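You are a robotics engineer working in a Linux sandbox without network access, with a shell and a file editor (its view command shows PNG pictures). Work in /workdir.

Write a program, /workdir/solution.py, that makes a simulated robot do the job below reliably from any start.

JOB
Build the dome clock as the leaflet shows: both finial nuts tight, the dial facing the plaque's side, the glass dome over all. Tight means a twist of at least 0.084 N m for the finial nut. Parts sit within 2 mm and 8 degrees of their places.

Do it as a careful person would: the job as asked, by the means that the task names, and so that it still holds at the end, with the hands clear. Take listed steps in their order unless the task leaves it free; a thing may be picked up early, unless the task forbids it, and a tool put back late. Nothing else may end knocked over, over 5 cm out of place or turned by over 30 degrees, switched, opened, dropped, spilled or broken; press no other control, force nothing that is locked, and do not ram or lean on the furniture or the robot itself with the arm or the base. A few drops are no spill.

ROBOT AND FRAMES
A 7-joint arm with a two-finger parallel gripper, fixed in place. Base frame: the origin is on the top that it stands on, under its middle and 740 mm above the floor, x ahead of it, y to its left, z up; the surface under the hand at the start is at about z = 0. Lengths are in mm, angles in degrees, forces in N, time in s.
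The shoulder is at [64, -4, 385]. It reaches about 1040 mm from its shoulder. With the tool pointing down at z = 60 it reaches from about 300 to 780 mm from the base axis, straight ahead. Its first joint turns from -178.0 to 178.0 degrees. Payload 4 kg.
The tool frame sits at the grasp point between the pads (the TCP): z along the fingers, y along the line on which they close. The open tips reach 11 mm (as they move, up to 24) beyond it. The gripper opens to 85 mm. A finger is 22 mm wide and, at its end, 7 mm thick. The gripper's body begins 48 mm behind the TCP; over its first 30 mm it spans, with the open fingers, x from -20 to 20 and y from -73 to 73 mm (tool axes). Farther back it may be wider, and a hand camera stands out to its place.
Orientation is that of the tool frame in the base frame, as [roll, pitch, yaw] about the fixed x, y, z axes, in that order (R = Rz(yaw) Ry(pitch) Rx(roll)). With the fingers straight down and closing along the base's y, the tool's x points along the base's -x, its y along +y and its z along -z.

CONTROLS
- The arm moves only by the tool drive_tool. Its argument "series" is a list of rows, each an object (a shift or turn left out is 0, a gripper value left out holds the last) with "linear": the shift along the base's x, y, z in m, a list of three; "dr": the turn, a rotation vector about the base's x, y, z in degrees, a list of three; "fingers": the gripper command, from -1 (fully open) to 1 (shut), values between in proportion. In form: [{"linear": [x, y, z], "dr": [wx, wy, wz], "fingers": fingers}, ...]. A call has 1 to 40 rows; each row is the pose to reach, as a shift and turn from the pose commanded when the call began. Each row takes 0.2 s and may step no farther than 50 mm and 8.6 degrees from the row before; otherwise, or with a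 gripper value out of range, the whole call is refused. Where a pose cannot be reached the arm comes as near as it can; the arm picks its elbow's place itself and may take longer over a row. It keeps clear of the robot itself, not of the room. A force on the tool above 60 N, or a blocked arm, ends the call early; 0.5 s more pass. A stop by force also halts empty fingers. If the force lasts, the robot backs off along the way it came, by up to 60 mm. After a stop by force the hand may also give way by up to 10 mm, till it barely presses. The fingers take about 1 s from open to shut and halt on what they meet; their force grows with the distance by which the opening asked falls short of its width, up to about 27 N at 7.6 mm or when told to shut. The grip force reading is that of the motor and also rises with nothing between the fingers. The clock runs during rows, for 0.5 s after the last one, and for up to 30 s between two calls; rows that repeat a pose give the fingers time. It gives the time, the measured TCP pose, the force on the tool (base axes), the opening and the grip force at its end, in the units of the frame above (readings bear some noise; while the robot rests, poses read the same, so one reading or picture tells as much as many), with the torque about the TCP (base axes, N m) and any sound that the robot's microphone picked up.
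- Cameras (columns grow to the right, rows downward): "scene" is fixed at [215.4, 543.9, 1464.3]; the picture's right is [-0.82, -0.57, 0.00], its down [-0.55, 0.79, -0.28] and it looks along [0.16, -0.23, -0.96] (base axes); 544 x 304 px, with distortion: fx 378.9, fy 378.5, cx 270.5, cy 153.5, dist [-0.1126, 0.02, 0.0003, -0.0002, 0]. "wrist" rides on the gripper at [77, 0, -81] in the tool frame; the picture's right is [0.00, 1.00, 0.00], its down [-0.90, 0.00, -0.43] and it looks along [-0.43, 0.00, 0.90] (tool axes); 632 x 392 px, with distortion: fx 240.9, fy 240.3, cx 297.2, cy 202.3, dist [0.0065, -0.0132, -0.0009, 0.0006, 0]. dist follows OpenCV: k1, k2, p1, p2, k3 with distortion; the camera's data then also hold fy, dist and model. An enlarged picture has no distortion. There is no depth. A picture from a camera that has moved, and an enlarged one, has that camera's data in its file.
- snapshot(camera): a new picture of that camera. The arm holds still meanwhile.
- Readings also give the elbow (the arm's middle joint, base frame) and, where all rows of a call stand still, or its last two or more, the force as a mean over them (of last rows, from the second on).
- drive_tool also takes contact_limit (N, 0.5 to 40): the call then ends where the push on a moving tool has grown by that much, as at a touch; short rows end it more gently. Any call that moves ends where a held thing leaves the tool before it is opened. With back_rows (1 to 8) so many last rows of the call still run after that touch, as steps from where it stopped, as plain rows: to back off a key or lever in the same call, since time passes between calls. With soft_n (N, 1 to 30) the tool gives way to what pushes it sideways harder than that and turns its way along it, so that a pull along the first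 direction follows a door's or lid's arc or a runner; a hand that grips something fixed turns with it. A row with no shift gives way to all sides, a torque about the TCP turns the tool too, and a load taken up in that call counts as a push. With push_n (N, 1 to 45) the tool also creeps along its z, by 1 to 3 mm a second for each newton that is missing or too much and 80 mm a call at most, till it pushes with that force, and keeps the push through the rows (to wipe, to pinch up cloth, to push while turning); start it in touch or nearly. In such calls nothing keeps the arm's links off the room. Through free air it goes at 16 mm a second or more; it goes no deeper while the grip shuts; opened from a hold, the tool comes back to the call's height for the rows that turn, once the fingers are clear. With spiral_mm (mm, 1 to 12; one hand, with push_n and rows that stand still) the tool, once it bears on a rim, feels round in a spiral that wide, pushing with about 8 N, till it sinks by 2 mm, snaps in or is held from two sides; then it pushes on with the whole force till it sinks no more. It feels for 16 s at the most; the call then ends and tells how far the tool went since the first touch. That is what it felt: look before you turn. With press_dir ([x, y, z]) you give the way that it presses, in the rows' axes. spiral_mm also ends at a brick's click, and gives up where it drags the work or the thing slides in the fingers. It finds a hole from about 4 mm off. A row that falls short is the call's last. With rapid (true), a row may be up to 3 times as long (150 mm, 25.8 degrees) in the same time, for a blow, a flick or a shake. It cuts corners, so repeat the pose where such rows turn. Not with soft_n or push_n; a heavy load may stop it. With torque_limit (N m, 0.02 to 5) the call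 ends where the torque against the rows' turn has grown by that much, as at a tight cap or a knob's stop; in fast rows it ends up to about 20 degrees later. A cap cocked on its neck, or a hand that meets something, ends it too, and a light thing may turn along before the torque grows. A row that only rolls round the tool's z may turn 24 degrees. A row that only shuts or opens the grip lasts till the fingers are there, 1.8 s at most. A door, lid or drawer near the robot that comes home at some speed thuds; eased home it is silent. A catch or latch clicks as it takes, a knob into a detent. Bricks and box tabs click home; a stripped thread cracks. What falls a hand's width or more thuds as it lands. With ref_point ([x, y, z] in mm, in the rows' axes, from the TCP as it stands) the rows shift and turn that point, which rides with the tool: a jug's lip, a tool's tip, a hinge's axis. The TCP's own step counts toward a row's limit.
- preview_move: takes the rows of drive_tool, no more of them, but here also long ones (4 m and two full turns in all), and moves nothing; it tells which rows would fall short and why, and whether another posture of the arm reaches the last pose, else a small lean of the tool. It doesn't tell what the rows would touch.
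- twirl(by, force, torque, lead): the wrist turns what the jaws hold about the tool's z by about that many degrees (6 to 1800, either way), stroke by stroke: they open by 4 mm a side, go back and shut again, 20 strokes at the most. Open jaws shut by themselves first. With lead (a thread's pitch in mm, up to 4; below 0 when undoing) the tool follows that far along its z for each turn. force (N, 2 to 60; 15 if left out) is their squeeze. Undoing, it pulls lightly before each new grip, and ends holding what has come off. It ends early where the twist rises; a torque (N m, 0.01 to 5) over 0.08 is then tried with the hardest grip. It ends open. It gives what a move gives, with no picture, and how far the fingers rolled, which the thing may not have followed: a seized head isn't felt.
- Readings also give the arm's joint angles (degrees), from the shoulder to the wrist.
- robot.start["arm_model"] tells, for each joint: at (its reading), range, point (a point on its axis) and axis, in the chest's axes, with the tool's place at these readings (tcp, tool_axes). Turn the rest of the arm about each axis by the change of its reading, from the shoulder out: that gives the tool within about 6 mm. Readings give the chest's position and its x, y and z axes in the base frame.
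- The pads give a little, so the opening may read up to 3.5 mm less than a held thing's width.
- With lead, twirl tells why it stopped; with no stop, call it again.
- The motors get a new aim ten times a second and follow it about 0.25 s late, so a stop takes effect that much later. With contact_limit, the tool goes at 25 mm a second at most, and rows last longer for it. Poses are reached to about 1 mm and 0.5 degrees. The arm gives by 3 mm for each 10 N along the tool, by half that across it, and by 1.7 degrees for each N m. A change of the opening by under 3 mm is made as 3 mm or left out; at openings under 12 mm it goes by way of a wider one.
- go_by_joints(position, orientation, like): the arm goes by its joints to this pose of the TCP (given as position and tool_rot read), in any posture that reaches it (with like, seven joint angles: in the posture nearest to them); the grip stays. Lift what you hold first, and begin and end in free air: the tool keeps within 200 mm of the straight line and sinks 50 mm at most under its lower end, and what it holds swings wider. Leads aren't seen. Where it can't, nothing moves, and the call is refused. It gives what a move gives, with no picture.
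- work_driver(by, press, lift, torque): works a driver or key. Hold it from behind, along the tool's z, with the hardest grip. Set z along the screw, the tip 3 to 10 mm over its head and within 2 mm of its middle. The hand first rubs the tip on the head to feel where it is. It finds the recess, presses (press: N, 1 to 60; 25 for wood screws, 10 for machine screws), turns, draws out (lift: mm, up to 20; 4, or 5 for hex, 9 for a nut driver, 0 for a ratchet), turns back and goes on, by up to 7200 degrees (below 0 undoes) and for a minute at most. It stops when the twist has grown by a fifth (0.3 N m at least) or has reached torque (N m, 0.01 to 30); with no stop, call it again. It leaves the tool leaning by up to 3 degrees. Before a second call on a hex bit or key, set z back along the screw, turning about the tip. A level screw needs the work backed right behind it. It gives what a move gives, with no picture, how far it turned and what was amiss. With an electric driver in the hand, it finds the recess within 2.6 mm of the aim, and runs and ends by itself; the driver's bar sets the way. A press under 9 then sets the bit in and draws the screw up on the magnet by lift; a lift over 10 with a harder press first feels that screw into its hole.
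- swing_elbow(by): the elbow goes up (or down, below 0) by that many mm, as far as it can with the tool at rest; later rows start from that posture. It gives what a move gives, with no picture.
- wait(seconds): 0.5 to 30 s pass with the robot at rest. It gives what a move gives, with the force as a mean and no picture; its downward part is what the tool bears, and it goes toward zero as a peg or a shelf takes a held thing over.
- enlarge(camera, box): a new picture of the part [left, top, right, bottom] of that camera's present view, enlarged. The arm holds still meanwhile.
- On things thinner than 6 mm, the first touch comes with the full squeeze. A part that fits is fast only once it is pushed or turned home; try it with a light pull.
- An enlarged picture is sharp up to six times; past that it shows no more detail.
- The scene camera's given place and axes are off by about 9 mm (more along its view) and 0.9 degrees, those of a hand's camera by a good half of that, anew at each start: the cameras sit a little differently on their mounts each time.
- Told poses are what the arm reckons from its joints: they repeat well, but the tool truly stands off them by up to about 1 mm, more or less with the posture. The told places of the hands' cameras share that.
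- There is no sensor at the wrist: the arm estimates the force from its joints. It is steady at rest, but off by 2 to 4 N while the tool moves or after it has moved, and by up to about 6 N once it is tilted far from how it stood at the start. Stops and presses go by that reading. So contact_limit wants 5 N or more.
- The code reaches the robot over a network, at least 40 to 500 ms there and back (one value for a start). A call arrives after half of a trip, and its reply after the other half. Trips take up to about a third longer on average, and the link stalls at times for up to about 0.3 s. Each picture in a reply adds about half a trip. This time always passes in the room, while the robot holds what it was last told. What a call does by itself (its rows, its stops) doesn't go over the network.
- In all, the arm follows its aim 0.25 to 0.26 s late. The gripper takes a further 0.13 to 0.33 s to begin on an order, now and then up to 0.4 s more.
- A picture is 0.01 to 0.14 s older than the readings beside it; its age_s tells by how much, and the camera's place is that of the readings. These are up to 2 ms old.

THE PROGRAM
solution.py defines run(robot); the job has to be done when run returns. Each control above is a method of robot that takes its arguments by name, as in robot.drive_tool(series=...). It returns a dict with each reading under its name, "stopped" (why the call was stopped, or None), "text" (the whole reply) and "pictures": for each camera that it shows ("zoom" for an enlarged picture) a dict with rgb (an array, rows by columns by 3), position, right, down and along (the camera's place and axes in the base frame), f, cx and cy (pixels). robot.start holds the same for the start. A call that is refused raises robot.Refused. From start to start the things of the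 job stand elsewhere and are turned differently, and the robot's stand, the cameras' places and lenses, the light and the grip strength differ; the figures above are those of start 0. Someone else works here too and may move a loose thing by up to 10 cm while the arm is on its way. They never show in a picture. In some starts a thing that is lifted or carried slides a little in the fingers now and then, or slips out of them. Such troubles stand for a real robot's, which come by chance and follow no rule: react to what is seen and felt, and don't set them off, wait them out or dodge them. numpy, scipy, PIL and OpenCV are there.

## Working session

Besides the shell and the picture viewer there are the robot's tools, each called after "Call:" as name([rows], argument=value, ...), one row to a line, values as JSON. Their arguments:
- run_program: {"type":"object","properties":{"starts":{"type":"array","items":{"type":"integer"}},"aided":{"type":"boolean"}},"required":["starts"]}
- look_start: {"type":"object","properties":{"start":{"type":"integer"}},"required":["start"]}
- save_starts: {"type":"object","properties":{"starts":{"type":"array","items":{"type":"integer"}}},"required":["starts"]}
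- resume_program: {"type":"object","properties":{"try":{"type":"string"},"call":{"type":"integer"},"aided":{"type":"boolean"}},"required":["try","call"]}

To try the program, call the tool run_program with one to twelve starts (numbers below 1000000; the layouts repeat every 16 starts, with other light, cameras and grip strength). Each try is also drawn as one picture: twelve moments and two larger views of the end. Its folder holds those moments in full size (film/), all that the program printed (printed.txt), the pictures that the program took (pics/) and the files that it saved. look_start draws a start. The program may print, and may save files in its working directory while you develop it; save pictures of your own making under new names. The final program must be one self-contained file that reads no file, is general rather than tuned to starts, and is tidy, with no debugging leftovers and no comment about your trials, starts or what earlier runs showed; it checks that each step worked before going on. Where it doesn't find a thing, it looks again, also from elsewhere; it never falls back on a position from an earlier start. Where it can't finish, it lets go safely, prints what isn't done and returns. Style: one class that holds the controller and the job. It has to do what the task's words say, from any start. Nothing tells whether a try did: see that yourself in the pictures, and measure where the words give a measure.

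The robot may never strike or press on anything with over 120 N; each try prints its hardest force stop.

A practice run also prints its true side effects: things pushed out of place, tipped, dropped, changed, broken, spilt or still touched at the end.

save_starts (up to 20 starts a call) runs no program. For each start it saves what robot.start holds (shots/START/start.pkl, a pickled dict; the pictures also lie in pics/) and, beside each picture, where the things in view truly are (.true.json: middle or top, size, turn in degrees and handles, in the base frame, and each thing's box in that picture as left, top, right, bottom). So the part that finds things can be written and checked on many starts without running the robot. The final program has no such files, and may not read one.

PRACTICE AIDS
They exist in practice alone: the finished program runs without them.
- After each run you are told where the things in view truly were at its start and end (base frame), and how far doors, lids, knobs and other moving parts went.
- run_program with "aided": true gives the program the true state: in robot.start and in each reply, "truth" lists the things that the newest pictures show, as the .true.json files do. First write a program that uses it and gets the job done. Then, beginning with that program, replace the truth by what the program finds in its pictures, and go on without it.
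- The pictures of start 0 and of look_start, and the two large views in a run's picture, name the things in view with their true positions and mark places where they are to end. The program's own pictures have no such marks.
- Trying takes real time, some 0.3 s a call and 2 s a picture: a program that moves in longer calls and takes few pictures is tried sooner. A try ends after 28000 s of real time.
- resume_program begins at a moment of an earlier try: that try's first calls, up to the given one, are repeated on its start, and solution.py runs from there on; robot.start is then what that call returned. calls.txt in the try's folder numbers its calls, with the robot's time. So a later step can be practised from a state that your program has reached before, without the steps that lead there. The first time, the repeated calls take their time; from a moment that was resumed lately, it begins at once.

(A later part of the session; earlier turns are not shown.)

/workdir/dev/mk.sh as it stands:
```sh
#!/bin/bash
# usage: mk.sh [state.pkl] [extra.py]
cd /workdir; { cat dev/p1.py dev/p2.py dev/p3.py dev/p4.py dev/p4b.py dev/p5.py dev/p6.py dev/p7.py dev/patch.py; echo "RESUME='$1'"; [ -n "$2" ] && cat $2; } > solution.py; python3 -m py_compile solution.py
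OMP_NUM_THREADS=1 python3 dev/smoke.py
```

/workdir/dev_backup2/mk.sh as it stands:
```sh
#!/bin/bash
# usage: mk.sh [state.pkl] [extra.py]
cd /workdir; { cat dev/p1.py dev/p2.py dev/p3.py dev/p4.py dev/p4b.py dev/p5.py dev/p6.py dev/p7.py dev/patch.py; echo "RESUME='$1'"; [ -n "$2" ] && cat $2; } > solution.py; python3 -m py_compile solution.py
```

```bash
cd /workdir && cat dev/p6.py dev/p7.py
```

```text
    def search(self, kind, place):
        """Looks for a missing part around a place, and then all over the table."""
        self.withdraw()
        self.open_to(85)
        if place is not None:
            self.floor = 190.0 if DOME in self.missing() else LOOSE_TOP
            views = self.look(place * [1, 1, 0], 150, 4, 22, 400, but=self.things)
            self.scan(views, grid(-170, 170, -170, 170, 2.5, 0, shift(place * [1, 1, 0])))
        if kind in self.missing():
            self.scan(self.survey(), grid(-620, 620, -480, 480, 2.5, 0, self.mat))
        if kind in self.missing():
            raise Trouble(f"no {kind.name} was found")

    def lose(self, thing):
        """Forgets where a thing is."""
        self.things.remove(thing)
        self.trail[thing.kind] = carry(thing.pose, thing.kind.shape.middle)

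    def loose(self, kind):
        """The loose part of a kind that is nearest to the hand, after a search if need be."""
        if not any(thing.kind is kind and thing.seat is None for thing in self.things):
            self.search(kind, self.trail.get(kind))
        return min((thing for thing in self.things if thing.kind is kind and thing.seat is None),
                   key=lambda thing: np.linalg.norm(thing.pose[:3, 3] - self.tool[:3, 3]))

    def note(self, thing, pose):
        """Notes a new pose of a thing; what is seated on it goes along."""
        change, thing.pose = pose @ inverse(thing.pose), pose
        for other in self.things:
            if other.seat is not None and other.kind.host is thing.kind:
                self.note(other, change @ other.pose)

    def refit(self, thing, views, reach, slack):
        """Corrects the pose of a thing by some views, and tells whether they show it."""
        slack = (*slack[:5], slack[5] if thing.kind.period else 0.01)
        others = self.others(thing) + ([(self.held.kind.shape, self.tool @ self.grip.hold, 1.0)] if self.held else [])
        pose, share, length = fit(thing.kind.shape, thing.pose, views, others, np.geomspace(reach, 0.2, 5), slack)
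        seen = share > SEEN and length > 10
        if seen:
            self.note(thing, pose)
        return seen

    # ------------------------------------------------------------------------------- planning

    def access(self, kind, grip, pose, cloud, rise):
        """How hard it is to have the hand on a thing at a pose and to rise from there, with the opening to use."""
        tool = pose @ inverse(grip.hold)
        joints, awkward = posture(tool, self.joints)
        best = Record(cost=np.inf)
        if joints is None or posture(shift(Z * rise) @ tool, joints)[0] is None or not passes(*limbs(joints)[:2], cloud):
            return best
        own = carry(pose, kind.shape.cloud)
        for penalty, play, margin in ((30, 6, 1), (12, 9, 2), (0, 9, 4)):
            gap = max(grip.width + play, 13)
            if not (all(self.clear(tool, opening, cloud, margin, 1.0) for opening in (gap, grip.width))
                    and not touches(hand(round(gap)), tool, own, 1.0, 1.0)):
                break
            best = Record(cost=penalty + 0.3 * awkward, tool=tool, pose=pose, gap=gap, grip=grip)
        return best

    def goal(self, kind, seat):
        """The pose in which a part is to sit, given its seat on the base."""
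        host = self.the(kind.host)
        return host.pose @ inverse(host.seat) @ seat

    def placing(self, kind, grip, seat, cloud):
        """The best way to put a part, held with some grip, on its seat, and from how high it has to drop there."""
        best = Record(cost=np.inf)
        if kind is NUT and (abs(grip.hold[0, 3]) > 1.5 or angle(grip.hold[:3, 2], -Z) > 4):
            return best
        for drop in [2.5, 4] if kind is BALL else [0.7] + [drop for drop in (3, 6, 9) if drop < kind.entry - 4]:
            for pose in kind.variants(shift(Z * drop) @ self.goal(kind, seat)) if 3 * drop < best.cost else ():
                way = self.access(kind, grip, pose, cloud, kind.entry + 25)
                way.cost, way.drop = way.cost + 3 * drop, drop
                best = min(best, way, key=lambda way: way.cost)
        return best

    def choose_grip(self, thing, estimate, outlook):
        """The best way to pick a thing up. What follows is judged by a quick estimate and by a thorough outlook."""
        kind, cloud = thing.kind, self.obstacles(but=[thing])
        poses = np.array(kind.variants(thing.pose))
        options = []
        for grip in grips(kind):
            bound = grip.cost + estimate(grip)
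            tools = poses @ inverse(grip.hold)
            bottoms = (tools[:, 2, :3] @ hand(round(grip.width)).corners.T).min(axis=1) + tools[:, 2, 3]
            above = (bottoms > self.support(thing.pose[:3, 3], -8) + 1) & (tools[:, 2, 2] < -0.3) & (bound < np.inf)
            options += [(bound + 30 * abs(tools[i, 2, 1]) + self.dice.random(), grip, poses[i]) for i in np.nonzero(above)[0]]
        best, outlooks = Record(cost=np.inf), {}
        for bound, grip, pose in sorted(options, key=lambda option: option[0]):
            if bound > best.cost - 15 or len(outlooks) > 40:
                break
            if outlooks.get(id(grip), 0) < np.inf:
                way = self.access(kind, grip, pose, cloud, 50)
                if bound + way.cost < best.cost:
                    if id(grip) not in outlooks:
                        outlooks[id(grip)] = outlook(grip, cloud)
                    way.cost += bound + outlooks[id(grip)]
                    best = min(best, way, key=lambda way: way.cost)
        return best

    def free_spots(self):
        """Places on the table with room all around, the best first."""
        points = grid(-100, 700, -600, 700, 20).reshape(-1, 3)
        out = np.linalg.norm((points - SHOULDER)[:, :2], axis=1)
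        points, out = (values[self.over_table(points, -70) & (out > 330) & (out < 640)] for values in (points, out))
        cloud = self.obstacles()[::4]
        space = (cdist(points[:, :2], cloud[:, :2]) - 0.7 * np.minimum(cloud[:, 2], 150)).min(axis=1)
        awkward = 0.25 * np.abs(out - 450) + 0.8 * np.maximum(bearing((points - SHOULDER).T) - 55, 0)
        return points[np.argsort(awkward - np.minimum(space, 90) + 10 * self.dice.random(len(out)))]

    # ------------------------------------------------------------------------------- handling

    def stereo(self, place, size):
        """Close views of a place from where the hand is and, if there is room, from a little to the side before."""
        here, cloud, views = self.aim, self.obstacles(), []
        for side in SIDES:
            aside = shift(Z * 15) @ here @ shift(0, 45 * side, 0)
            if all(self.clear(shift(Z * 15) @ here @ shift(0, step * side, 0), self.gap, cloud, 5, 5, self.grip)
                   for step in (9, 18, 27, 36, 45)) and posture(aside, self.joints)[0] is not None:
                self.rise(15)
                self.check(self.glide(aside))
                views.append(self.close_up(place, size))
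                self.check(self.glide(shift(Z * 15) @ here))
                self.check(self.glide(here))
                break
        return views + [self.close_up(place, size)]

    def grasp(self, thing, way):
        """Closes the fingers on a thing, after a last look at where it is."""
        kind, grip = thing.kind, way.grip
        thing.pose = way.pose
        self.withdraw()
        self.open_to(way.gap)
        self.travel(shift(Z * 25) @ way.tool)
        views = self.stereo(carry(thing.pose, kind.shape.middle), kind.shape.radius + 6)
        level = thing.pose[2, 2] > 0.9998
        seen = self.refit(thing, views, 2.5, (3, 3, 0.7, 0.1, 0.1, 5) if level or kind is BALL else (3, 3, 1, 4, 4, 4))
        if not seen:
            self.lose(thing)
            raise Trouble(f"the {kind.name} is no longer where it was")
        tool = thing.pose @ inverse(grip.hold)
        tool[2, 3] = max(tool[2, 3], way.tool[2, 3] - 0.5)
        self.check(self.glide(shift(Z * 15) @ tool, 5, contact_limit=7))
        self.check(self.glide(tool, 3, contact_limit=7))
        self.open_to(0)
        if not max(grip.width - 4.5, EMPTY) < self.gap < grip.width + 2.5:
            self.open_to(way.gap)
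            self.lose(thing)
            raise Trouble(f"the fingers missed the {kind.name}")
        self.held, self.grip = thing, Record(hold=inverse(self.tool) @ thing.pose, width=grip.width)

    def pick(self, thing, way):
        self.grasp(thing, way)
        self.rise(22, 4)
        self.sight_held()

    def sight_held(self):
        """Measures how the held thing lies in the hand, where it may have slid. Returns the view."""
        kind, expected = self.held.kind, self.tool @ self.grip.hold
        view = self.close_up(carry(expected, kind.shape.middle) - 4 * Z, kind.shape.radius + 10)
        pitch = 0.01 if kind is BALL else 1.0

        def settle(T, play):
            return fit(kind.shape, T, [view], self.others(), np.geomspace(0.6 + play / 3, 0.2, 5),
                       (play, 0.6, play, 0.5 * pitch, 4 * play * pitch, 0.5 * pitch), expected, axes=self.tool[:3, :3])

        pose, share, length = settle(expected, 0.7)
        if share < 0.4 or np.linalg.norm(pose[:3, 3] - expected[:3, 3]) > 1.5:
            pivot = self.tool @ shift(Z * (fingertip(self.grip.width) - 4))
            starts = [pivot @ shift(x, 0, z) @ turn(Y, tilt) @ inverse(pivot) @ expected
                      for x, z, tilt in product((0, 4, -4), (0, 4, -4, 8), (0,) if kind is BALL else (0, 12, -12))]
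            pose, share, length = max((settle(T, 5) for T in starts), key=lambda result: result[1] * result[2])
        if share < SEEN or length < 10:
            raise Trouble(f"the {kind.name} is not seen in the fingers")
        self.grip.hold = inverse(self.tool) @ pose
        return view

    def let_go(self, gap):
        """Opens the fingers and rises clear of what they held."""
        self.held = self.grip = None
        self.open_to(gap)
        self.rise(25, 5)

    def set_down(self):
        """Puts the held thing on a free spot, as upright as the hand can, and sees how it came to rest."""
        kind, cloud, spots = self.held.kind, self.obstacles(), self.free_spots()[:40:3]
        costs, heights = releases(kind, self.grip)
        best = Record(cost=np.inf)
        for i in np.argsort(costs)[:30]:
            for rank, spot in enumerate(spots):
                for towards in range(0, 360, 20) if costs[i] + 4 * rank < best.cost - 15 else ():
                    pose = pointing(towards, LEANS[i], Z * heights[i]) @ self.grip.hold
                    pose = shift(spot - carry(pose, kind.shape.middle) * [1, 1, 0]) @ pose
                    way = self.access(kind, self.grip, pose, cloud, 50)
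                    way.cost, way.spot = way.cost + costs[i] + 4 * rank, spot
                    best = min(best, way, key=lambda way: way.cost)
        if best.cost == np.inf:
            raise Trouble(f"there is no place to set the {kind.name} down")
        self.travel(shift(Z * 15) @ best.tool)
        self.glide(best.tool, 2, contact_limit=6)
        thing = self.held
        self.let_go(best.gap + 4)
        self.withdraw()
        self.open_to(85)
        if kind is not DOME:
            self.lose(thing)
            self.floor = kind.shape.radius
            thing = self.identify(best.spot, [kind], 8 + 1.3 * kind.shape.radius)
            self.floor = 0.0
        if thing:
            thing.staged = True

    def examine_ball(self, ball):
        """Looks all around a ball for its hole. One that shows no hole stands on it."""
        self.open_to(85)
        middle = carry(ball.pose, 7.5 * Z)
        views = self.look(middle, 12, 2, 35, 135, but=[ball]) + self.look(middle, 12, 6, 75, 135, but=[ball])
        if not self.refit(ball, views, 1.5, (2, 2, 0.7, 0.01, 0.01, 0.01)):
            self.lose(ball)
            raise Trouble("the ball is no longer where it was")
        middle = carry(ball.pose, 7.5 * Z)
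        hole, plainness = find_hole(ball.pose, views, self.others(ball))
        ball.pose = shift(middle) @ swing(-Z, hole if plainness > 12 else -Z) @ shift(-7.5 * Z)

    def staging(self, thing):
        """The best way to pick a thing up in order to set it down elsewhere."""
        return self.choose_grip(thing, lambda grip: releases(thing.kind, grip)[0].min(), lambda grip, cloud: 50)

    def make_room(self, thing):
        """Sets aside a loose part that keeps the hand from a thing."""
        options = []
        for other in list(self.things):
            distance = np.linalg.norm(other.pose[:2, 3] - thing.pose[:2, 3])
            if other is not thing and other.kind.holds and other.seat is None and distance < 260:
                self.things.remove(other)
                helps = self.staging(thing).cost < np.inf
                self.things.append(other)
                if helps or distance < 45 + other.kind.shape.radius:
                    options.append((distance - 300 * helps, other))
        for _, other in sorted(options, key=lambda option: option[0]):
            way = self.staging(other)
            if way.cost < np.inf:
                self.pick(other, way)
                return self.set_down()
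        raise Trouble(f"the hand cannot get at the {thing.kind.name}")

    def fetch(self, kind, seat):
        """Takes a part of a kind with a grip that serves to put it on its seat, by way of a free spot if need be."""
        for _ in range(6):
            thing = self.loose(kind)
            if kind is BALL and thing.staged:
                self.examine_ball(thing)
            upright = angle(thing.pose[:3, 2], Z) < 3 and (kind is not BALL or thing.staged)
            direct = staging = Record(cost=np.inf)
            if upright or kind in (CARRIER, CREST):
                direct = self.choose_grip(thing, lambda grip: 0.4 * abs(grip.pitch),
                                          lambda grip, cloud: self.placing(kind, grip, seat, cloud).cost)
            if direct.cost > 70 and not (thing.staged and direct.cost < np.inf):
                staging = self.staging(thing)
            if min(direct.cost, staging.cost) == np.inf:
                self.make_room(thing)
                continue
            self.pick(thing, direct if direct.cost < staging.cost else staging)
            if direct.cost < staging.cost:
                return
            self.set_down()
        raise Trouble(f"the {kind.name} could not be turned upright")

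    # ------------------------------------------------------------------------------- building

    def sight_clock(self, kind, view):
        """Measures where the base stands, and in a close view the part that is to guide the next one."""
        base, host = self.the(BASE), self.the(kind.host)
        if not self.refit(base, [self.close_up(carry(base.pose, 40 * Z), 75)], 2.5, (2, 2, 0.7, 0.15, 0.15, 2)):
            raise Trouble("the base is not where it was")
        self.refit(host, [view], 1.0, (0.5, 0.5, 0.4, 0.1, 0.1, 10 if host.kind is CARRIER else 0.5))

    def over_seat(self, seat, height):
        """The tool's pose that puts the held part at a height over its seat."""
        kind = self.held.kind
        return shift(Z * height) @ kind.nearest(self.goal(kind, seat), self.tool @ self.grip.hold) @ inverse(self.grip.hold)

    def engage(self, seat, above, below):
        """Lines the held part up by sight just above some height over its seat, and lowers it gently to another."""
        for nudge in (0, 0, 0.8, -0.8):
            for height in (above + 4, above + 1.8):
                self.sight_clock(self.held.kind, self.sight_held())
                self.check(self.glide(self.over_seat(seat, height), 2))
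            aside = shift(nudge * unit(self.tool[:3, 0] * [1, 1, 0]))
            if not self.glide(aside @ self.over_seat(seat, below), 0.7, contact_limit=6):
                return
            self.check(self.glide(self.over_seat(seat, above + 7), 3))
        raise Trouble(f"the {self.held.kind.name} does not go on")

    def insert(self, seat):
        """Puts the held part on its seat."""
        thing, kind = self.held, self.held.kind
        way = self.placing(kind, self.grip, seat, self.obstacles())
        if way.cost == np.inf:
            raise Trouble(f"the {kind.name} cannot be put in place as it is held")
        self.travel(shift(Z * (kind.entry + 9 - way.drop)) @ way.tool)
        self.engage(seat, kind.entry, max(kind.entry - 4, way.drop))
        if kind is DOME:
            self.check(self.glide(self.over_seat(seat, DOME_ENTRY + 9), 4, contact_limit=7))
            self.engage(seat, DOME_ENTRY, DOME_ENTRY - 4)
        if kind is NUT:
            self.tighten(seat)
        elif kind.entry - 4 > way.drop + 0.9:
            self.glide(self.over_seat(seat, way.drop), 3 if kind.entry > 20 else 1, contact_limit=7)
        self.let_go(self.gap if kind is NUT else way.gap)
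        if not self.seated(thing, seat):
            if kind is not NUT or thing not in self.things:
                raise Trouble(f"the {kind.name} is not on its seat")
            thing.seat = seat
            self.faults.append("a finial nut is stuck above its seat")

    def seated(self, thing, seat):
        """Looks whether a part is on its seat, from several sides if there is doubt, and notes where it is."""
        kind = thing.kind
        goal = kind.nearest(self.goal(kind, seat), thing.pose)
        middle, size = carry(goal, kind.shape.middle), kind.shape.radius + 10
        views = [self.close_up(middle, size)]
        for reach, slack in ((1.5, (0.5, 0.5, 3, 2, 2, 5)), (4, (3, 3, 8, 10, 10, 10))):
            thing.pose = goal
            seen = self.refit(thing, views, reach, slack)
            off = np.linalg.norm(carry(thing.pose, kind.shape.middle) - middle)
            if seen and off < 1.8 and np.linalg.norm(twist(goal, thing.pose)) < 6:
                thing.seat = inverse(self.goal(kind, np.eye(4))) @ goal
                return True
            if len(views) == 1:
                views += self.look(middle, size, 3, 55, 140 + size, but=[thing], seen=views)
        if not seen:
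            self.lose(thing)
        return False

    def tighten(self, seat):
        """Screws the held nut down until it no longer yields to the tightening torque."""
        nut, hold = self.held, self.grip.hold
        self.held = self.grip = None
        for _ in range(10):
            reply = self.robot.twirl(by=1200, force=20, torque=TORQUE, lead=PITCH)
            stopped, rolled, goal = self.read(reply), reply["fingers rolled"], self.goal(NUT, seat)
            nut.pose = shift(Z * max(nut.pose[2, 3] - goal[2, 3] - PITCH * rolled / 360, 0)) @ goal
            if self.gap <= EMPTY or not self.refit(nut, [self.close_up(carry(nut.pose, 8 * Z), 22)], 4, (0.3, 0.3, 5, 1, 1, 0)):
                self.lose(nut)
                raise Trouble("the finial nut is not on its rod")
            if "torque asked" in (stopped or "") and rolled < 20:
                return
            self.glide(shift(Z) @ NUT.nearest(nut.pose, self.tool @ hold) @ inverse(hold), 2, contact_limit=7)
        self.faults.append("a finial nut is not tight")

    def square_carrier(self):
        """Turns the carrier back to its place, since it turns freely as the balls go on."""
        base, carrier = self.the(BASE), self.the(CARRIER)
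        for _ in range(4):
            views = self.look(carry(base.pose, 35 * Z), 70, 2, 20, 230, but=self.clock())
            if not (self.refit(base, views, 2.5, (2, 2, 0.7, 0.15, 0.15, 2))
                    and self.refit(carrier, views, 2.5, (0.5, 0.5, 0.5, 0.5, 0.5, 15))):
                raise Trouble("the pendulum carrier is not seen in its cup")
            if abs(wrap(bearing((inverse(base.pose) @ carrier.pose)[:3, 0]), 90)) < 1.5:
                return
            way = self.choose_grip(carrier, lambda grip: abs(grip.pitch), lambda grip, cloud: 0)
            if way.cost == np.inf:
                raise Trouble("the hand cannot get at the pendulum carrier")
            self.grasp(carrier, way)
            axis, before = shift(carrier.pose[:3, 3]), carrier.pose
            error = wrap(bearing((inverse(base.pose) @ carrier.pose)[:3, 0]), 90)
            self.check(self.glide(axis @ turn(Z, -error) @ inverse(axis) @ self.aim))
            after, carrier.pose = carrier.pose, before
            self.note(carrier, after)
            self.let_go(way.gap)

    def recover(self):
        """Gets the hand clear and empty after a mishap."""
        self.floor = 0.0
        self.withdraw()
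        if self.held:
            self.set_down()

    def build(self):
        """Takes the steps of the leaflet in turn, each until it has worked."""
        if len(self.things) == 1:
            self.take_stock()
        failures = 0
        while len(self.clock()) <= len(STEPS) and failures < 6:
            kind, seat = STEPS[len(self.clock()) - 1]
            try:
                if failures:
                    self.recover()
                if not self.held:
                    if kind in (PLINTH, PLATFORM) and STEPS[len(self.clock()) - 2][0] is not kind:
                        self.square_carrier()
                    self.fetch(kind, seat)
                self.insert(seat)
                failures = 0
            except Trouble as trouble:
                print(f"Trying again: {trouble}.")
                failures += 1
        self.recover()
        self.glide(shift(Z * 60) @ self.aim)
        self.faults += [f"the {kind.name} is not in place" for kind, _ in STEPS[len(self.clock()) - 1:]]
        print("Not done: " + "; ".join(self.faults) + "." if self.faults else "The clock is built.")
```

```bash
cd /workdir && bash dev/mk.sh && tail -2 solution.py
```

```text
def main(c): c.build()
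RESUME=''
```

Call:
run_program(starts=[65,66,69,73], aided=true)

```text
start 65: the program ran to its end; ended at 2571 s after 1183 calls; force stops 0; side effects: none; picture: runs/024_start65/film.png
truly, at the start (base frame, mm): dome clock base middle [339.0, 341.0, 50.0], turned 123.0 degrees; guard cup middle [468.0, 553.0, 7.0], turned -38.0 degrees; pendulum carrier middle [703.0, 446.0, 29.0], turned 104.0 degrees; pendulum ball middle [742.0, 409.0, 8.0], turned -85.0 degrees; pendulum ball middle [621.0, 322.0, 17.0], turned -40.0 degrees; pendulum ball middle [489.0, 156.0, 8.0], turned 143.0 degrees; pendulum ball middle [551.0, 238.0, 8.0], turned 32.0 degrees; column plinth middle [513.0, 200.0, 5.0], turned -85.0 degrees; fluted column middle [671.0, 342.0, 37.0], turned -136.0 degrees; column plinth middle [460.0, 289.0, 5.0], turned 43.0 degrees; fluted column middle [617.0, 289.0, 37.0], turned -136.0 degrees; clock platform middle [268.0, 146.0, 25.0], turned -135.0 degrees; dome clock movement middle [430.0, 52.0, 30.0], turned 134.0 degrees; dial crest middle [279.0, 72.0, 27.0], turned -135.0 degrees; glass dome middle [241.0, -60.0, 89.0], turned -136.0 degrees; finial nut middle [442.0, 166.0, 7.0], turned 138.0 degrees
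truly, at the end (base frame, mm): dome clock base middle [339.0, 341.0, 50.0], turned 123.0 degrees; guard cup middle [338.0, 341.0, 27.0], turned -36.0 degrees; pendulum carrier middle [338.0, 341.0, 54.0], turned 33.0 degrees; pendulum ball middle [343.0, 362.0, 44.0], turned -150.0 degrees; pendulum ball middle [333.0, 320.0, 44.0], turned -18.0 degrees; pendulum ball middle [317.0, 346.0, 44.0], turned -59.0 degrees; pendulum ball middle [360.0, 336.0, 44.0], turned 30.0 degrees; column plinth middle [360.0, 308.0, 25.0], turned -63.0 degrees; fluted column middle [359.0, 307.0, 58.0], turned -120.0 degrees; column plinth middle [317.0, 373.0, 25.0], turned 55.0 degrees; fluted column middle [317.0, 373.0, 58.0], turned -103.0 degrees; clock platform middle [338.0, 340.0, 91.0], turned -57.0 degrees; dome clock movement middle [430.0, 52.0, 30.0], turned 134.0 degrees; glass dome middle [480.0, 200.0, 89.0], turned -76.0 degrees; finial nut middle [317.0, 373.0, 102.0], turned 119.0 degrees; finial nut middle [359.0, 308.0, 102.0], turned 143.0 degrees
Trying again: a move was stopped: stopped in row 3: the force on the tool changed by as much as was asked; the commanded pose now lies on the row's line, as far along as the tool got.
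Trying again: the hand cannot get at the movement.
Trying again: the hand cannot get at the movement.
Trying again: the hand cannot get at the movement.
Trying again: the hand cannot get at the movement.
Trying again: the hand cannot get at the movement.
Trying again: the hand cannot get at the movement.
Not done: the movement is not in place; the crest is not in place; the glass dome is not in place.
calls 1183 cpu 267

start 66: the program ran to its end; ended at 1 s after 3 calls; force stops 0; side effects: none; picture: runs/024_start66/film.png
truly, at the start (base frame, mm): dome clock base middle [306.0, 370.0, 50.0], turned -166.0 degrees; guard cup middle [164.0, 508.0, 7.0], turned 140.0 degrees; pendulum carrier middle [122.0, 569.0, 29.0], turned -112.0 degrees; pendulum ball middle [447.0, 681.0, 17.0], turned -103.0 degrees; pendulum ball middle [126.0, 321.0, 8.0], turned -37.0 degrees; pendulum ball middle [398.0, 507.0, 17.0], turned 57.0 degrees; pendulum ball middle [161.0, 709.0, 8.0], turned -39.0 degrees; column plinth middle [195.0, 421.0, 5.0], turned 115.0 degrees; fluted column middle [424.0, 644.0, 37.0], turned -98.0 degrees; column plinth middle [443.0, 409.0, 5.0], turned 11.0 degrees; fluted column middle [413.0, 570.0, 37.0], turned -98.0 degrees; clock platform middle [284.0, 186.0, 25.0], turned -89.0 degrees; dome clock movement middle [427.0, 318.0, 27.0], turned 98.0 degrees; dial crest middle [344.0, 143.0, 27.0], turned -89.0 degrees; glass dome middle [327.0, -8.0, 89.0], turned 160.0 degrees; finial nut middle [152.0, 219.0, 7.0], turned -165.0 degrees
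truly, at the end (base frame, mm): dome clock base middle [306.0, 370.0, 50.0], turned -166.0 degrees; guard cup middle [164.0, 508.0, 7.0], turned 140.0 degrees; pendulum carrier middle [122.0, 569.0, 29.0], turned -112.0 degrees; pendulum ball middle [447.0, 681.0, 17.0], turned -103.0 degrees; pendulum ball middle [126.0, 321.0, 8.0], turned -37.0 degrees; pendulum ball middle [398.0, 507.0, 17.0], turned 57.0 degrees; pendulum ball middle [161.0, 709.0, 8.0], turned -39.0 degrees; column plinth middle [195.0, 421.0, 5.0], turned 115.0 degrees; fluted column middle [424.0, 644.0, 37.0], turned -98.0 degrees; column plinth middle [443.0, 409.0, 5.0], turned 11.0 degrees; fluted column middle [413.0, 570.0, 37.0], turned -98.0 degrees; clock platform middle [284.0, 186.0, 25.0], turned -89.0 degrees; dome clock movement middle [427.0, 318.0, 27.0], turned 98.0 degrees; dial crest middle [344.0, 143.0, 27.0], turned -89.0 degrees; glass dome middle [327.0, -8.0, 89.0], turned 160.0 degrees; finial nut middle [152.0, 219.0, 7.0], turned -165.0 degrees
Traceback (most recent call last):
  File "solution.py", line 1753, in run
    try: main(c)
         ~~~~^^^
  File "solution.py", line 1759, in main
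    def main(c): c.build()
                 ~~~~~~~^^
  File "solution.py", line 1644, in build
    self.take_stock()
    ~~~~~~~~~~~~~~~^^
  File "solution.py", line 1730, in w
    try: return m(*a,**k)
                ~^^^^^^^^
  File "solution.py", line 1252, in take_stock
    views, points = self.get_bearings(), grid(-620, 620, -480, 480, 2.5, 0, self.mat)
                    ~~~~~~~~~~~~~~~~~^^
  File "solution.py", line 1102, in get_bearings
    self.rise(360 - self.aim[2, 3])
    ~~~~~~~~~^^^^^^^^^^^^^^^^^^^^^^
  File "solution.py", line 916, in rise
    self.check(self.glide(shift(Z * height) @ self.aim, step))
    ~~~~~~~~~~^^^^^^^^^^^^^^^^^^^^^^^^^^^^^^^^^^^^^^^^^^^^^^^^
  File "solution.py", line 1022, in check
    raise Trouble(f"a move was stopped: {stopped}")
<run_path>.Trouble: a move was stopped: stopped in row 1: the arm was blocked (arm near the robot's body); the commanded pose is now the measured one
calls 3 cpu 1

start 69: the program ran to its end; ended at 978 s after 512 calls; force stops 0; side effects: none; picture: runs/024_start69/film.png
truly, at the start (base frame, mm): dome clock base middle [464.0, 123.0, 50.0], turned -133.0 degrees; guard cup middle [539.0, 199.0, 12.0], turned 6.0 degrees; pendulum carrier middle [678.0, 251.0, 38.0], turned -141.0 degrees; pendulum ball middle [754.0, 149.0, 8.0], turned -28.0 degrees; pendulum ball middle [308.0, 163.0, 8.0], turned -166.0 degrees; pendulum ball middle [602.0, 375.0, 17.0], turned -21.0 degrees; pendulum ball middle [608.0, 81.0, 8.0], turned 120.0 degrees; column plinth middle [436.0, 340.0, 5.0], turned 35.0 degrees; fluted column middle [743.0, 260.0, 37.0], turned -118.0 degrees; column plinth middle [535.0, 375.0, 5.0], turned 31.0 degrees; fluted column middle [708.0,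 194.0, 37.0], turned -118.0 degrees; clock platform middle [350.0, -11.0, 25.0], turned -133.0 degrees; dome clock movement middle [354.0, 221.0, 27.0], turned -122.0 degrees; dial crest middle [364.0, -84.0, 27.0], turned -133.0 degrees; glass dome middle [288.0, -243.0, 89.0], turned 161.0 degrees; finial nut middle [450.0, -140.0, 7.0], turned -159.0 degrees
truly, at the end (base frame, mm): dome clock base middle [464.0, 123.0, 50.0], turned -133.0 degrees; pendulum ball middle [308.0, 163.0, 8.0], turned -166.0 degrees; pendulum ball middle [602.0, 375.0, 17.0], turned -21.0 degrees; pendulum ball middle [300.0, 359.0, 8.0], turned 171.0 degrees; column plinth middle [436.0, 340.0, 5.0], turned 35.0 degrees; fluted column middle [743.0, 260.0, 37.0], turned -118.0 degrees; column plinth middle [535.0, 375.0, 5.0], turned 31.0 degrees; fluted column middle [708.0, 194.0, 37.0], turned -118.0 degrees; clock platform middle [350.0, -11.0, 25.0], turned -133.0 degrees; pendulum parts board middle [647.0, 260.0, 13.0], turned -118.0 degrees
Trying again: a move was stopped: it fell short.
Trying again: a move was stopped: it fell short.
Trying again: a move was stopped: it fell short.
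Trying again: a move was stopped: it fell short.
Trying again: a move was stopped: it fell short.
Trying again: a move was stopped: it fell short.
Not done: the pendulum ball is not in place; the pendulum ball is not in place; the pendulum ball is not in place; the pendulum ball is not in place; the column plinth is not in place; the column plinth is not in place; the fluted column is not in place; the fluted column is not in place; the platform is not in place; the finial nut is not in place; the finial nut is not in place; the movement is not in place; the crest is not in place; the glass dome is not in place.
calls 512 cpu 89

start 73: the program ran to its end; ended at 1788 s after 908 calls; force stops 0; side effects: none; picture: runs/024_start73/film.png
truly, at the start (base frame, mm): dome clock base middle [465.0, 194.0, 50.0], turned -137.0 degrees; guard cup middle [288.0, 357.0, 7.0], turned -43.0 degrees; pendulum carrier middle [642.0, 220.0, 27.0], turned -55.0 degrees; pendulum ball middle [524.0, 484.0, 8.0], turned -21.0 degrees; pendulum ball middle [351.0, 232.0, 8.0], turned -20.0 degrees; pendulum ball middle [605.0, 104.0, 8.0], turned 68.0 degrees; pendulum ball middle [483.0, 296.0, 8.0], turned -118.0 degrees; column plinth middle [577.0, 155.0, 5.0], turned -160.0 degrees; fluted column middle [730.0, 357.0, 37.0], turned -128.0 degrees; column plinth middle [734.0, 397.0, 14.0], turned 158.0 degrees; fluted column middle [684.0, 298.0, 37.0], turned -128.0 degrees; clock platform middle [333.0, 98.0, 25.0], turned -137.0 degrees; dome clock movement middle [442.0, -51.0, 15.0], turned 105.0 degrees; dial crest middle [342.0, 24.0, 27.0], turned -137.0 degrees; glass dome middle [251.0, -114.0, 89.0], turned 92.0 degrees; finial nut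 middle [367.0, 281.0, 7.0], turned 63.0 degrees
truly, at the end (base frame, mm): dome clock base middle [465.0, 194.0, 50.0], turned -137.0 degrees; pendulum carrier middle [465.0, 193.0, 54.0], turned -47.0 degrees; pendulum ball middle [218.0, 380.0, 8.0], turned -135.0 degrees; pendulum ball middle [466.0, 216.0, 44.0], turned 35.0 degrees; pendulum ball middle [259.0, 399.0, 8.0], turned -10.0 degrees; column plinth middle [577.0, 155.0, 5.0], turned -160.0 degrees; fluted column middle [730.0, 357.0, 37.0], turned -128.0 degrees; column plinth middle [734.0, 397.0, 14.0], turned 158.0 degrees; fluted column middle [684.0, 298.0, 37.0], turned -128.0 degrees; clock platform middle [333.0, 98.0, 25.0], turned -137.0 degrees; dome clock movement middle [442.0, -51.0, 15.0], turned 105.0 degrees; dial crest middle [342.0, 24.0, 27.0], turned -137.0 degrees; glass dome middle [251.0, -114.0, 89.0], turned 92.0 degrees; finial nut middle [367.0, 281.0, 7.0], turned 63.0 degrees; movement parts board middle [353.0, 76.0, 11.0], turned -137.0 degrees; pendulum parts board middle [636.0, 374.0, 13.0], turned -128.0 degrees
Trying again: the pendulum ball slipped out of the fingers.
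Trying again: the pendulum ball slipped out of the fingers.
Trying again: a move was stopped: stopped in row 4: the force on the tool changed by as much as was asked; the commanded pose now lies on the row's line, as far along as the tool got.
Trying again: a move was stopped: stopped in row 4: the force on the tool changed by as much as was asked; the commanded pose now lies on the row's line, as far along as the tool got.
Trying again: a move was stopped: it fell short.
Trying again: a move was stopped: it fell short.
Trying again: a move was stopped: it fell short.
Trying again: a move was stopped: it fell short.
Trying again: a move was stopped: it fell short.
Trying again: a move was stopped: it fell short.
Not done: the pendulum ball is not in place; the pendulum ball is not in place; the column plinth is not in place; the column plinth is not in place; the fluted column is not in place; the fluted column is not in place; the platform is not in place; the finial nut is not in place; the finial nut is not in place; the movement is not in place; the crest is not in place; the glass dome is not in place.
calls 908 cpu 256
```

```bash
cd /workdir && for s in 65 69 73; do echo "--- $s"; grep -n '!!\|NEWPOS\|STOP\|REFUSED' runs/024_start$s/log.txt | grep -v 'twirl' | cut -c1-230 | head -40; done; cat runs/024_start66/log.txt | cut -c1-900
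```

```text
--- 65
43:[80]   NEWPOS pendulum carrier [752. 498.  27.] tilt 24 nearest old 71 tool [679. 398. 175.]
212:[292]   NEWPOS guard cup [338. 341.  27.] tilt 0 nearest old 249 tool [337. 341.  48.]
239:[314]   NEWPOS pendulum carrier [469. 639.  98.] tilt 25 nearest old 311 tool [748. 494. 226.]
241:[315]   NEWPOS pendulum carrier [337. 341. 200.] tilt 1 nearest old 341 tool [469. 632. 125.]
258:[325]   NEWPOS pendulum carrier [338. 340.  54.] tilt 0 nearest old 146 tool [324. 336.  80.]
284:[346]   NEWPOS pendulum ball [160. 401. 131.] tilt 1 nearest old 428 tool [489. 155. 151.]
288:[349]   NEWPOS pendulum ball [160. 400.   8.] tilt 0 nearest old 123 tool [159. 400.  28.]
367:[427]   NEWPOS pendulum ball [317. 345.  44.] tilt 0 nearest old 170 tool [308. 340.  64.]
471:[526]   NEWPOS pendulum ball [360. 336.  44.] tilt 0 nearest old 43 tool [363. 338.  67.]
494:[544]   NEWPOS pendulum ball [160. 401.  24.] tilt 1 nearest old 16 tool [621. 322.  76.]
574:[623]   NEWPOS pendulum ball [333. 319.  44.] tilt 0 nearest old 30 tool [334. 317.  67.]
599:[643]   NEWPOS pendulum ball [429. 526.  27.] tilt 0 nearest old 202 tool [740. 408. 101.]
604:[647]   NEWPOS pendulum ball [140. 381.   8.] tilt 0 nearest old 27 tool [139. 378.  29.]
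688:[730]   NEWPOS pendulum ball [343. 362.  44.] tilt 0 nearest old 31 tool [347. 366.  67.]
735:[765]   NEWPOS column plinth [317. 373.  25.] tilt 0 nearest old 167 tool [314. 376.  51.]
774:[793]   NEWPOS column plinth [359. 307.  25.] tilt 0 nearest old 78 tool [361. 305.  54.]
814:[822]   NEWPOS fluted column [317. 373.  58.] tilt 0 nearest old 312 tool [317. 374.  89.]
854:[851]   NEWPOS fluted column [360. 308.  58.] tilt 0 nearest old 77 tool [360. 309.  91.]
903:[888]   NEWPOS clock platform [338. 341.  91.] tilt 0 nearest old 217 tool [336. 344. 107.]
933:[913]   NEWPOS finial nut [459. 185.  13.] tilt 0 nearest old 26 tool [457. 198.  22.]
982:[954]   NEWPOS finial nut [317. 373. 105.] tilt 0 nearest old 252 tool [316. 374. 120.]
1022:[985]   NEWPOS glass dome [461. 200. 153.] tilt 0 nearest old 346 tool [242. -60. 276.]
1026:[988]   NEWPOS glass dome [461. 200.  89.] tilt 0 nearest old 64 tool [463. 201. 187.]
1053:[1012]   NEWPOS dial crest [ 347. -164.   13.] tilt 1 nearest old 246 tool [ 370. -122.   30.]
1119:[1078]   NEWPOS dial crest [ 353. -172.    2.] tilt 90 nearest old 14 tool [ 363. -139.   43.]
1120:[1078]  . drive 8 {'contact_limit': 7} [363.6, -139.2, 41.0] [-180.0, 0.0, 135.1] F [0.7, -1.0, -0.2] g 22.8 STOP stopped in row 3: the force on the tool changed by as much as was asked; the commanded pose now lies on the row
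1122:[1078] !! TROUBLE in pick a move was stopped: stopped in row 3: the force on the tool changed by as much as was asked; the commanded pose now lies on the row's line, as far along as the tool got
1123:[1078] !! TROUBLE in fetch a move was stopped: stopped in row 3: the force on the tool changed by as much as was asked; the commanded pose now lies on the row's line, as far along as the tool got
1201:[1137]   NEWPOS glass dome [460. 179.  89.] tilt 0 nearest old 21 tool [460. 180. 188.]
1248:[1179]   NEWPOS glass dome [480. 200.  89.] tilt 0 nearest old 19 tool [480. 200. 188.]
1253:[1182] !! TROUBLE in fetch the hand cannot get at the movement
1256:[1182] !! TROUBLE in fetch the hand cannot get at the movement
1259:[1182] !! TROUBLE in fetch the hand cannot get at the movement
1262:[1182] !! TROUBLE in fetch the hand cannot get at the movement
1265:[1182] !! TROUBLE in fetch the hand cannot get at the movement
1268:[1182] !! TROUBLE in fetch the hand cannot get at the movement
--- 69
168:[222]   NEWPOS guard cup [320. 381. 331.] tilt 3 nearest old 427 tool [604. 187. 329.]
172:[225]   NEWPOS guard cup [319. 382.   7.] tilt 0 nearest old 286 tool [317. 366.  25.]
223:[269]   NEWPOS guard cup [464. 122.  27.] tilt 0 nearest old 108 tool [465. 122.  49.]
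266:[301]   NEWPOS pendulum carrier [465. 122.  54.] tilt 0 nearest old 249 tool [465. 123.  89.]
290:[320]   NEWPOS pendulum ball [300. 360.  24.] tilt 3 nearest old 197 tool [609.  82.  76.]
294:[323]   NEWPOS pendulum ball [300. 359.   8.] tilt 0 nearest old 16 tool [300. 360.  28.]
322:[355] !! TROUBLE in fetch a move was stopped: it fell short
354:[391] !! TROUBLE in fetch a move was stopped: it fell short
381:[421] !! TROUBLE in fetch a move was stopped: it fell short
408:[451] !! TROUBLE in fetch a move was stopped: it fell short
435:[481] !! TROUBLE in fetch a move was stopped: it fell short
462:[511] !! TROUBLE in fetch a move was stopped: it fell short
--- 73
176:[224]   NEWPOS guard cup [465. 193.  27.] tilt 0 nearest old 242 tool [465. 193.  49.]
218:[255]   NEWPOS pendulum carrier [465. 193.  54.] tilt 0 nearest old 181 tool [465. 193.  89.]
241:[273]  . go_by 0  [339.3, 381.6, 43.1] [179.8, -0.3, 0.2] F [0.0, -0.7, -2.5] g 0.0 STOP the held thing left the tool; the commanded pose is now the measured one
243:[273] !! TROUBLE in set_down the pendulum ball slipped out of the fingers
244:[273] !! TROUBLE in fetch the pendulum ball slipped out of the fingers
248:[274]   NEWPOS pendulum ball [359. 395.   8.] tilt 97 nearest old 158 tool [339. 382.  43.]
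269:[293]   NEWPOS pendulum ball [300. 381.   8.] tilt 0 nearest old 60 tool [300. 380.  28.]
333:[362]  . drive 7  [307.4, 384.9, 150.9] [180.0, -4.7, -150.1] F [0.7, -1.1, -1.3] g 0.0 STOP stopped in row 6: the held thing left the tool; the commanded pose is now the measured one
335:[362] !! TROUBLE in insert the pendulum ball slipped out of the fingers
358:[381]   NEWPOS pendulum ball [319. 380.   8.] tilt 0 nearest old 19 tool [320. 380.  28.]
412:[442]  . drive 8 {'contact_limit': 7} [317.4, 372.0, 39.2] [180.0, 5.0, -105.1] F [0.5, -1.7, -0.5] g 24.8 STOP stopped in row 4: the force on the tool changed by as much as was asked; the commanded pose now lies on the row's 
414:[442] !! TROUBLE in pick a move was stopped: stopped in row 4: the force on the tool changed by as much as was asked; the commanded pose now lies on the row's line, as far along as the tool got
415:[442] !! TROUBLE in fetch a move was stopped: stopped in row 4: the force on the tool changed by as much as was asked; the commanded pose now lies on the row's line, as far along as the tool got
460:[491]  . drive 8 {'contact_limit': 7} [317.3, 371.6, 38.9] [179.9, 5.0, -104.8] F [0.0, 0.0, 0.2] g 24.8 STOP stopped in row 4: the force on the tool changed by as much as was asked; the commanded pose now lies on the row's li
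462:[491] !! TROUBLE in pick a move was stopped: stopped in row 4: the force on the tool changed by as much as was asked; the commanded pose now lies on the row's line, as far along as the tool got
463:[491] !! TROUBLE in fetch a move was stopped: stopped in row 4: the force on the tool changed by as much as was asked; the commanded pose now lies on the row's line, as far along as the tool got
533:[557]   NEWPOS pendulum ball [465. 171.  44.] tilt 0 nearest old 131 tool [470. 165.  65.]
556:[575]   NEWPOS pendulum ball [319. 381.  55.] tilt 2 nearest old 47 tool [604. 102. 101.]
560:[578]   NEWPOS pendulum ball [287. 381.   8.] tilt 97 nearest old 13 tool [320. 380.  29.]
640:[657]   NEWPOS pendulum ball [466. 216.  44.] tilt 0 nearest old 45 tool [460. 220.  68.]
697:[716]   NEWPOS pendulum ball [259. 400.   8.] tilt 97 nearest old 33 tool [260. 400.  28.]
765:[789]  . drive 10 {'contact_limit': 6} [260.6, 380.1, 32.2] [179.9, -67.6, 179.9] F [-1.6, -1.0, -0.2] g 15.6 STOP stopped in row 5: the force on the tool changed by as much as was asked; the commanded pose now lies on the row
767:[790]   NEWPOS pendulum ball [218. 380.   8.] tilt 171 nearest old 45 tool [261. 380.  32.]
864:[892]   NEWPOS pendulum ball [319. 380. 432.] tilt 97 nearest old 377 tool [310. 375.  49.]
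866:[893]   NEWPOS pendulum ball [598. 223. 307.] tilt 68 nearest old 294 tool [310. 375. 451.]
869:[895]   NEWPOS pendulum ball [259. 400.  25.] tilt 10 nearest old 17 tool [585. 331. 184.]
878:[902] !! TROUBLE in set_down a move was stopped: it fell short
879:[902] !! TROUBLE in fetch a move was stopped: it fell short
884:[903] !! TROUBLE in search a move was stopped: it fell short
885:[903] !! TROUBLE in fetch a move was stopped: it fell short
890:[904] !! TROUBLE in search a move was stopped: it fell short
891:[904] !! TROUBLE in fetch a move was stopped: it fell short
896:[905] !! TROUBLE in search a move was stopped: it fell short
897:[905] !! TROUBLE in fetch a move was stopped: it fell short
902:[906] !! TROUBLE in search a move was stopped: it fell short
903:[906] !! TROUBLE in fetch a move was stopped: it fell short
908:[907] !! TROUBLE in search a move was stopped: it fell short
909:[907] !! TROUBLE in fetch a move was stopped: it fell short
[0] == take_stock  cpu 0
[3]  . drive 4  [3.9, 465.1, 319.9] [180.0, 0.0, -180.0] F [0.2, -0.1, 0.1] g 85.1 STOP stopped in row 1: the arm was blocked (arm near the robot's body); the commanded pose is now the measured one
[3]    TEXT clock: 1.3 | position: [3.9, 465.1, 319.9] | tool_rot: [180.0, 0.0, -180.0] | contact_force: [0.2, -0.1, 0.1] | wrist_torque: [0.01, 0.01, 0.0] | finger_gap: 85.1 | gripper_force: 0.1 | joint angles: [92.1, 26.2, -7.0, 89.1, 3.5, 64.8, 80.2] | elbow: [59.1, 184.9, 763.1] | joints allow a turn about the tool's z of: [0.0, -150.0] | chest position: [0.0, -0.0, 384.8] | chest axes: [[1.0, 0.0, 0.0], [0.0, 1.0, 0.0], [0.0, 0.0, 1.0]] | stops so far: 1 | stopped in row 1: the arm was blocked (arm near the robot's body); the commanded pose is now the measured one
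[3] !! TROUBLE in take_stock a move was stopped: stopped in row 1: the arm was blocked (arm near the robot's body); the commanded pose is now the measured one
[3] END dome clock base [306.0, 370.0, 50.0] -166.0 0
[3] END guard cup [164.0, 508.0, 7.0] 140.0 0
[3] END pendulum carrier [122.0, 569.0, 29.0] -112.0 0
[3] END pendulum ball [447.0, 681.0, 17.0] -103.0 0
[3] END pendulum ball [126.0, 321.0, 8.0] -37.0 0
[3] END pendulum ball [398.0, 507.0, 17.0] 57.0 0
[3] END pendulum ball [161.0, 709.0, 8.0] -39.0 0
[3] END column plinth [195.0, 421.0, 5.0] 115.0 0
[3] END fluted column [424.0, 644.0, 37.0] -98.0 0
[3] END column plinth [443.0, 409.0, 5.0] 11.0 0
[3] END fluted column [413.0, 570.0, 37.0] -98.0 0
[3] END clock platform [284.0, 186.0, 25.0] -89.0 0
[3] END dome clock movement [427.0, 318.0, 27.0] 98.0 0
[3] END dial crest [344.0, 143.0, 27.0] -89.0 0
[3] END glass dome [327.0, -8.0, 89.0] 160.0 0
[3] END finial nut [152.0, 219.0, 7.0] -165.0 90
```

```bash
cd /workdir && sed -n 296,356p runs/024_start69/log.txt | cut -c1-200; grep -n '^35[2-6]\b\|^ *35[2-6]' runs/024_start69/calls.txt | cut -c1-400
```

```text
[324]  . drive 8  [300.2, 360.9, 53.1] [-180.0, 0.1, -40.0] F [0.4, -0.2, -0.1] g 29.6
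[325]  . drive 1  [300.1, 360.7, 52.8] [179.9, 0.1, -40.0] F [0.5, -0.2, -0.1] g 84.8
[326]  . go_by 0  [333.9, 325.5, 108.7] [-179.8, 0.1, -44.9] F [-1.0, -1.4, 2.0] g 84.8
[327]  . drive 3  [333.7, 326.2, 108.0] [-179.9, 0.0, -44.9] F [-1.2, 0.4, 2.8] g 84.8
[329]  . go_by 0  [325.6, 366.6, 107.5] [179.8, 0.0, 15.2] F [-1.1, 1.2, 1.0] g 84.8
[330]  . go_by 0  [312.1, 406.3, 107.9] [179.9, 0.1, 75.0] F [0.7, -0.1, 1.2] g 84.8
[331]  . drive 3  [312.3, 406.2, 108.0] [179.9, 0.1, 75.0] F [0.7, -0.2, 1.2] g 84.8
[333]  . go_by 0  [282.8, 378.8, 107.2] [179.9, -0.1, 134.9] F [-0.6, 1.6, 0.5] g 84.8
[334]  . go_by 0  [253.4, 347.3, 108.3] [-179.9, -0.1, -165.0] F [0.1, 0.8, 1.1] g 84.8
[335]  . drive 3  [253.5, 347.4, 108.3] [-179.9, -0.1, -165.0] F [0.0, 0.8, 1.0] g 84.8
[336]   recognise [328, 332, 336] pendulum ball [300.69 359.72   8.43] tilt 0 share 0.70
[337]  . go_by 0  [298.4, 358.7, 42.5] [-179.9, -0.2, -165.0] F [0.0, 0.4, 1.3] g 84.8
[338]  . drive 3  [298.4, 358.8, 42.7] [-179.9, -0.1, -165.0] F [0.5, 0.7, 1.5] g 84.8
[340]  . go_by 0  [299.8, 360.5, 42.5] [-179.8, -0.1, 140.7] F [0.0, 1.5, 1.1] g 84.8
[341]  . go_by 0  [300.3, 361.8, 42.1] [-179.9, 0.1, 89.8] F [1.1, 0.3, 1.1] g 84.8
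[342]  . drive 3  [300.4, 361.8, 42.1] [-179.9, 0.1, 89.9] F [1.1, 0.4, 1.1] g 84.8
[344]  . drive 4  [300.3, 362.2, 75.8] [-179.9, 0.1, 89.9] F [0.3, 0.6, 0.9] g 84.8
[345]  . go_by 0  [312.3, 380.4, 33.0] [-179.8, 39.9, 60.1] F [0.7, 1.7, 2.6] g 84.8
[346]  . drive 3  [312.4, 380.4, 33.1] [-179.8, 39.9, 60.2] F [0.8, 1.6, 2.6] g 84.8
[348]  . drive 3  [312.8, 380.3, 51.2] [-179.8, 39.9, 60.2] F [0.7, 0.6, 1.4] g 84.8
[349]  . go_by 0  [321.3, 347.8, 49.8] [179.9, 39.9, -30.1] F [1.0, -0.1, -0.2] g 84.8
[350]  . drive 3  [321.5, 347.9, 33.2] [179.9, 39.9, -30.0] F [0.6, 0.6, 0.8] g 84.8
[352]  . drive 12  [321.1, 347.8, 275.8] [179.9, 39.8, -30.0] F [1.8, -0.1, -1.2] g 84.8
[353]  . go_by 0  [299.9, 431.6, 312.9] [-169.3, 47.8, -56.5] F [1.8, 0.7, -1.0] g 84.8
[354]  . go_by 0  [293.9, 336.0, 274.9] [-179.7, 40.0, -104.6] F [2.0, 0.1, 1.1] g 84.8
[355]  . drive 12  [295.9, 337.9, 178.6] [-179.9, 40.0, -105.0] F [0.5, -1.7, 0.3] g 84.8
[355] !! TROUBLE in fetch a move was stopped: it fell short
[355] == recover  cpu 73
[355] == fetch pendulum ball cpu 73
[356]  . go_by 0  [199.6, 420.1, 169.2] [-152.7, 37.5, -29.5] F [0.9, 1.5, 0.7] g 84.8
[357]  . go_by 0  [176.9, 377.0, 93.2] [-153.1, 11.8, 31.0] F [1.7, 1.1, -1.2] g 84.8
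[358]  . go_by 0  [301.2, 362.4, 42.9] [179.9, 0.2, 90.0] F [-0.5, -0.3, 0.2] g 84.8
[359]  . drive 3  [301.1, 362.3, 43.0] [179.9, 0.2, 90.0] F [-0.4, -0.3, 0.2] g 84.8
[361]  . go_by 0  [299.5, 360.7, 42.6] [179.9, 0.1, 144.3] F [0.6, 0.9, 1.7] g 84.8
[362]  . go_by 0  [298.6, 359.3, 42.2] [-179.9, 0.0, -165.2] F [1.1, 0.7, 0.9] g 84.8
[363]  . drive 3  [298.6, 359.3, 42.2] [-179.9, 0.0, -165.2] F [1.0, 0.8, 0.8] g 84.8
[365]  . drive 9  [298.3, 359.3, 201.0] [-179.9, 0.1, -165.2] F [0.2, 0.1, 0.7] g 84.8
[366]  . go_by 0  [233.8, 416.1, 64.3] [167.8, 11.3, -162.6] F [0.3, -1.1, 0.7] g 84.8
[367]  . go_by 0  [279.9, 347.5, 50.0] [-179.9, 40.0, -149.9] F [-0.1, -0.4, 0.0] g 84.8
[368]  . drive 3  [279.7, 347.8, 33.7] [-180.0, 39.9, -149.9] F [0.5, -0.7, 0.9] g 84.8
[370]  . drive 7  [279.2, 347.5, 151.1] [-180.0, 39.9, -149.9] F [1.3, 0.2, 1.2] g 84.8
[371]  . go_by 0  [262.8, 387.9, 51.4] [169.4, 4.5, 142.4] F [1.0, 0.2, 0.1] g 84.8
[372]  . go_by 0  [270.0, 404.0, 49.0] [-165.3, 8.0, 77.0] F [0.2, 0.6, 0.3] g 84.8
[373]  . go_by 0  [324.0, 365.8, 124.5] [-179.7, 40.1, 15.3] F [1.8, 1.2, 0.4] g 84.8
[374]  . drive 6  [324.1, 365.4, 32.7] [-179.6, 40.1, 15.4] F [-0.6, 0.6, 0.6] g 84.8
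[376]  . go_by 0  [315.5, 414.9, 41.6] [179.7, 40.0, 74.8] F [-0.4, -0.2, 1.7] g 84.8
[377]  . drive 3  [315.5, 414.7, 41.7] [179.7, 40.0, 74.7] F [-0.4, -0.2, 1.7] g 84.8
[379]  . drive 4  [315.4, 414.4, 75.8] [179.7, 40.0, 74.7] F [0.0, 0.6, 2.6] g 84.8
[380]  . go_by 0  [322.0, 347.3, 50.0] [179.9, 40.1, -30.1] F [0.8, 0.9, 0.3] g 84.8
[381]  . drive 3  [321.3, 347.6, 33.1] [179.9, 40.1, -30.0] F [0.3, -0.1, 0.0] g 84.8
[383]  . drive 4  [321.5, 347.4, 75.8] [179.9, 40.1, -30.0] F [-0.1, 0.9, -1.5] g 84.8
[384]  . go_by 0  [282.4, 295.5, 35.9] [-176.0, 22.3, 51.8] F [0.0, 0.8, 1.0] g 84.8
[385]  . go_by 0  [290.3, 370.0, 39.5] [-180.0, 20.1, 135.1] F [-0.5, -1.0, 2.1] g 84.8
[386]  . drive 3  [290.4, 369.9, 39.6] [180.0, 20.1, 135.0] F [-0.6, -1.0, 2.1] g 84.8
[388]  . drive 12  [290.5, 370.0, 275.8] [180.0, 20.1, 135.0] F [0.5, 3.4, 1.2] g 84.8
[389]  . go_by 0  [402.8, 358.7, 265.2] [173.2, 27.7, -171.6] F [0.1, -0.3, 2.9] g 84.8
[390]  . go_by 0  [294.1, 336.5, 274.7] [180.0, 39.9, -105.0] F [1.8, -0.1, -1.0] g 84.8
[391]  . drive 12  [295.9, 337.5, 202.4] [179.9, 39.8, -105.0] F [1.0, -0.3, 0.0] g 84.8
[391] !! TROUBLE in fetch a move was stopped: it fell short
[391] == recover  cpu 78
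[391] == fetch pendulum ball cpu 78
352:352 639.7 s drive_tool
353:353 642.2 s go_by_joints
354:354 644.9 s go_by_joints
355:355 647.5 s drive_tool
356:356 652.1 s go_by_joints
```

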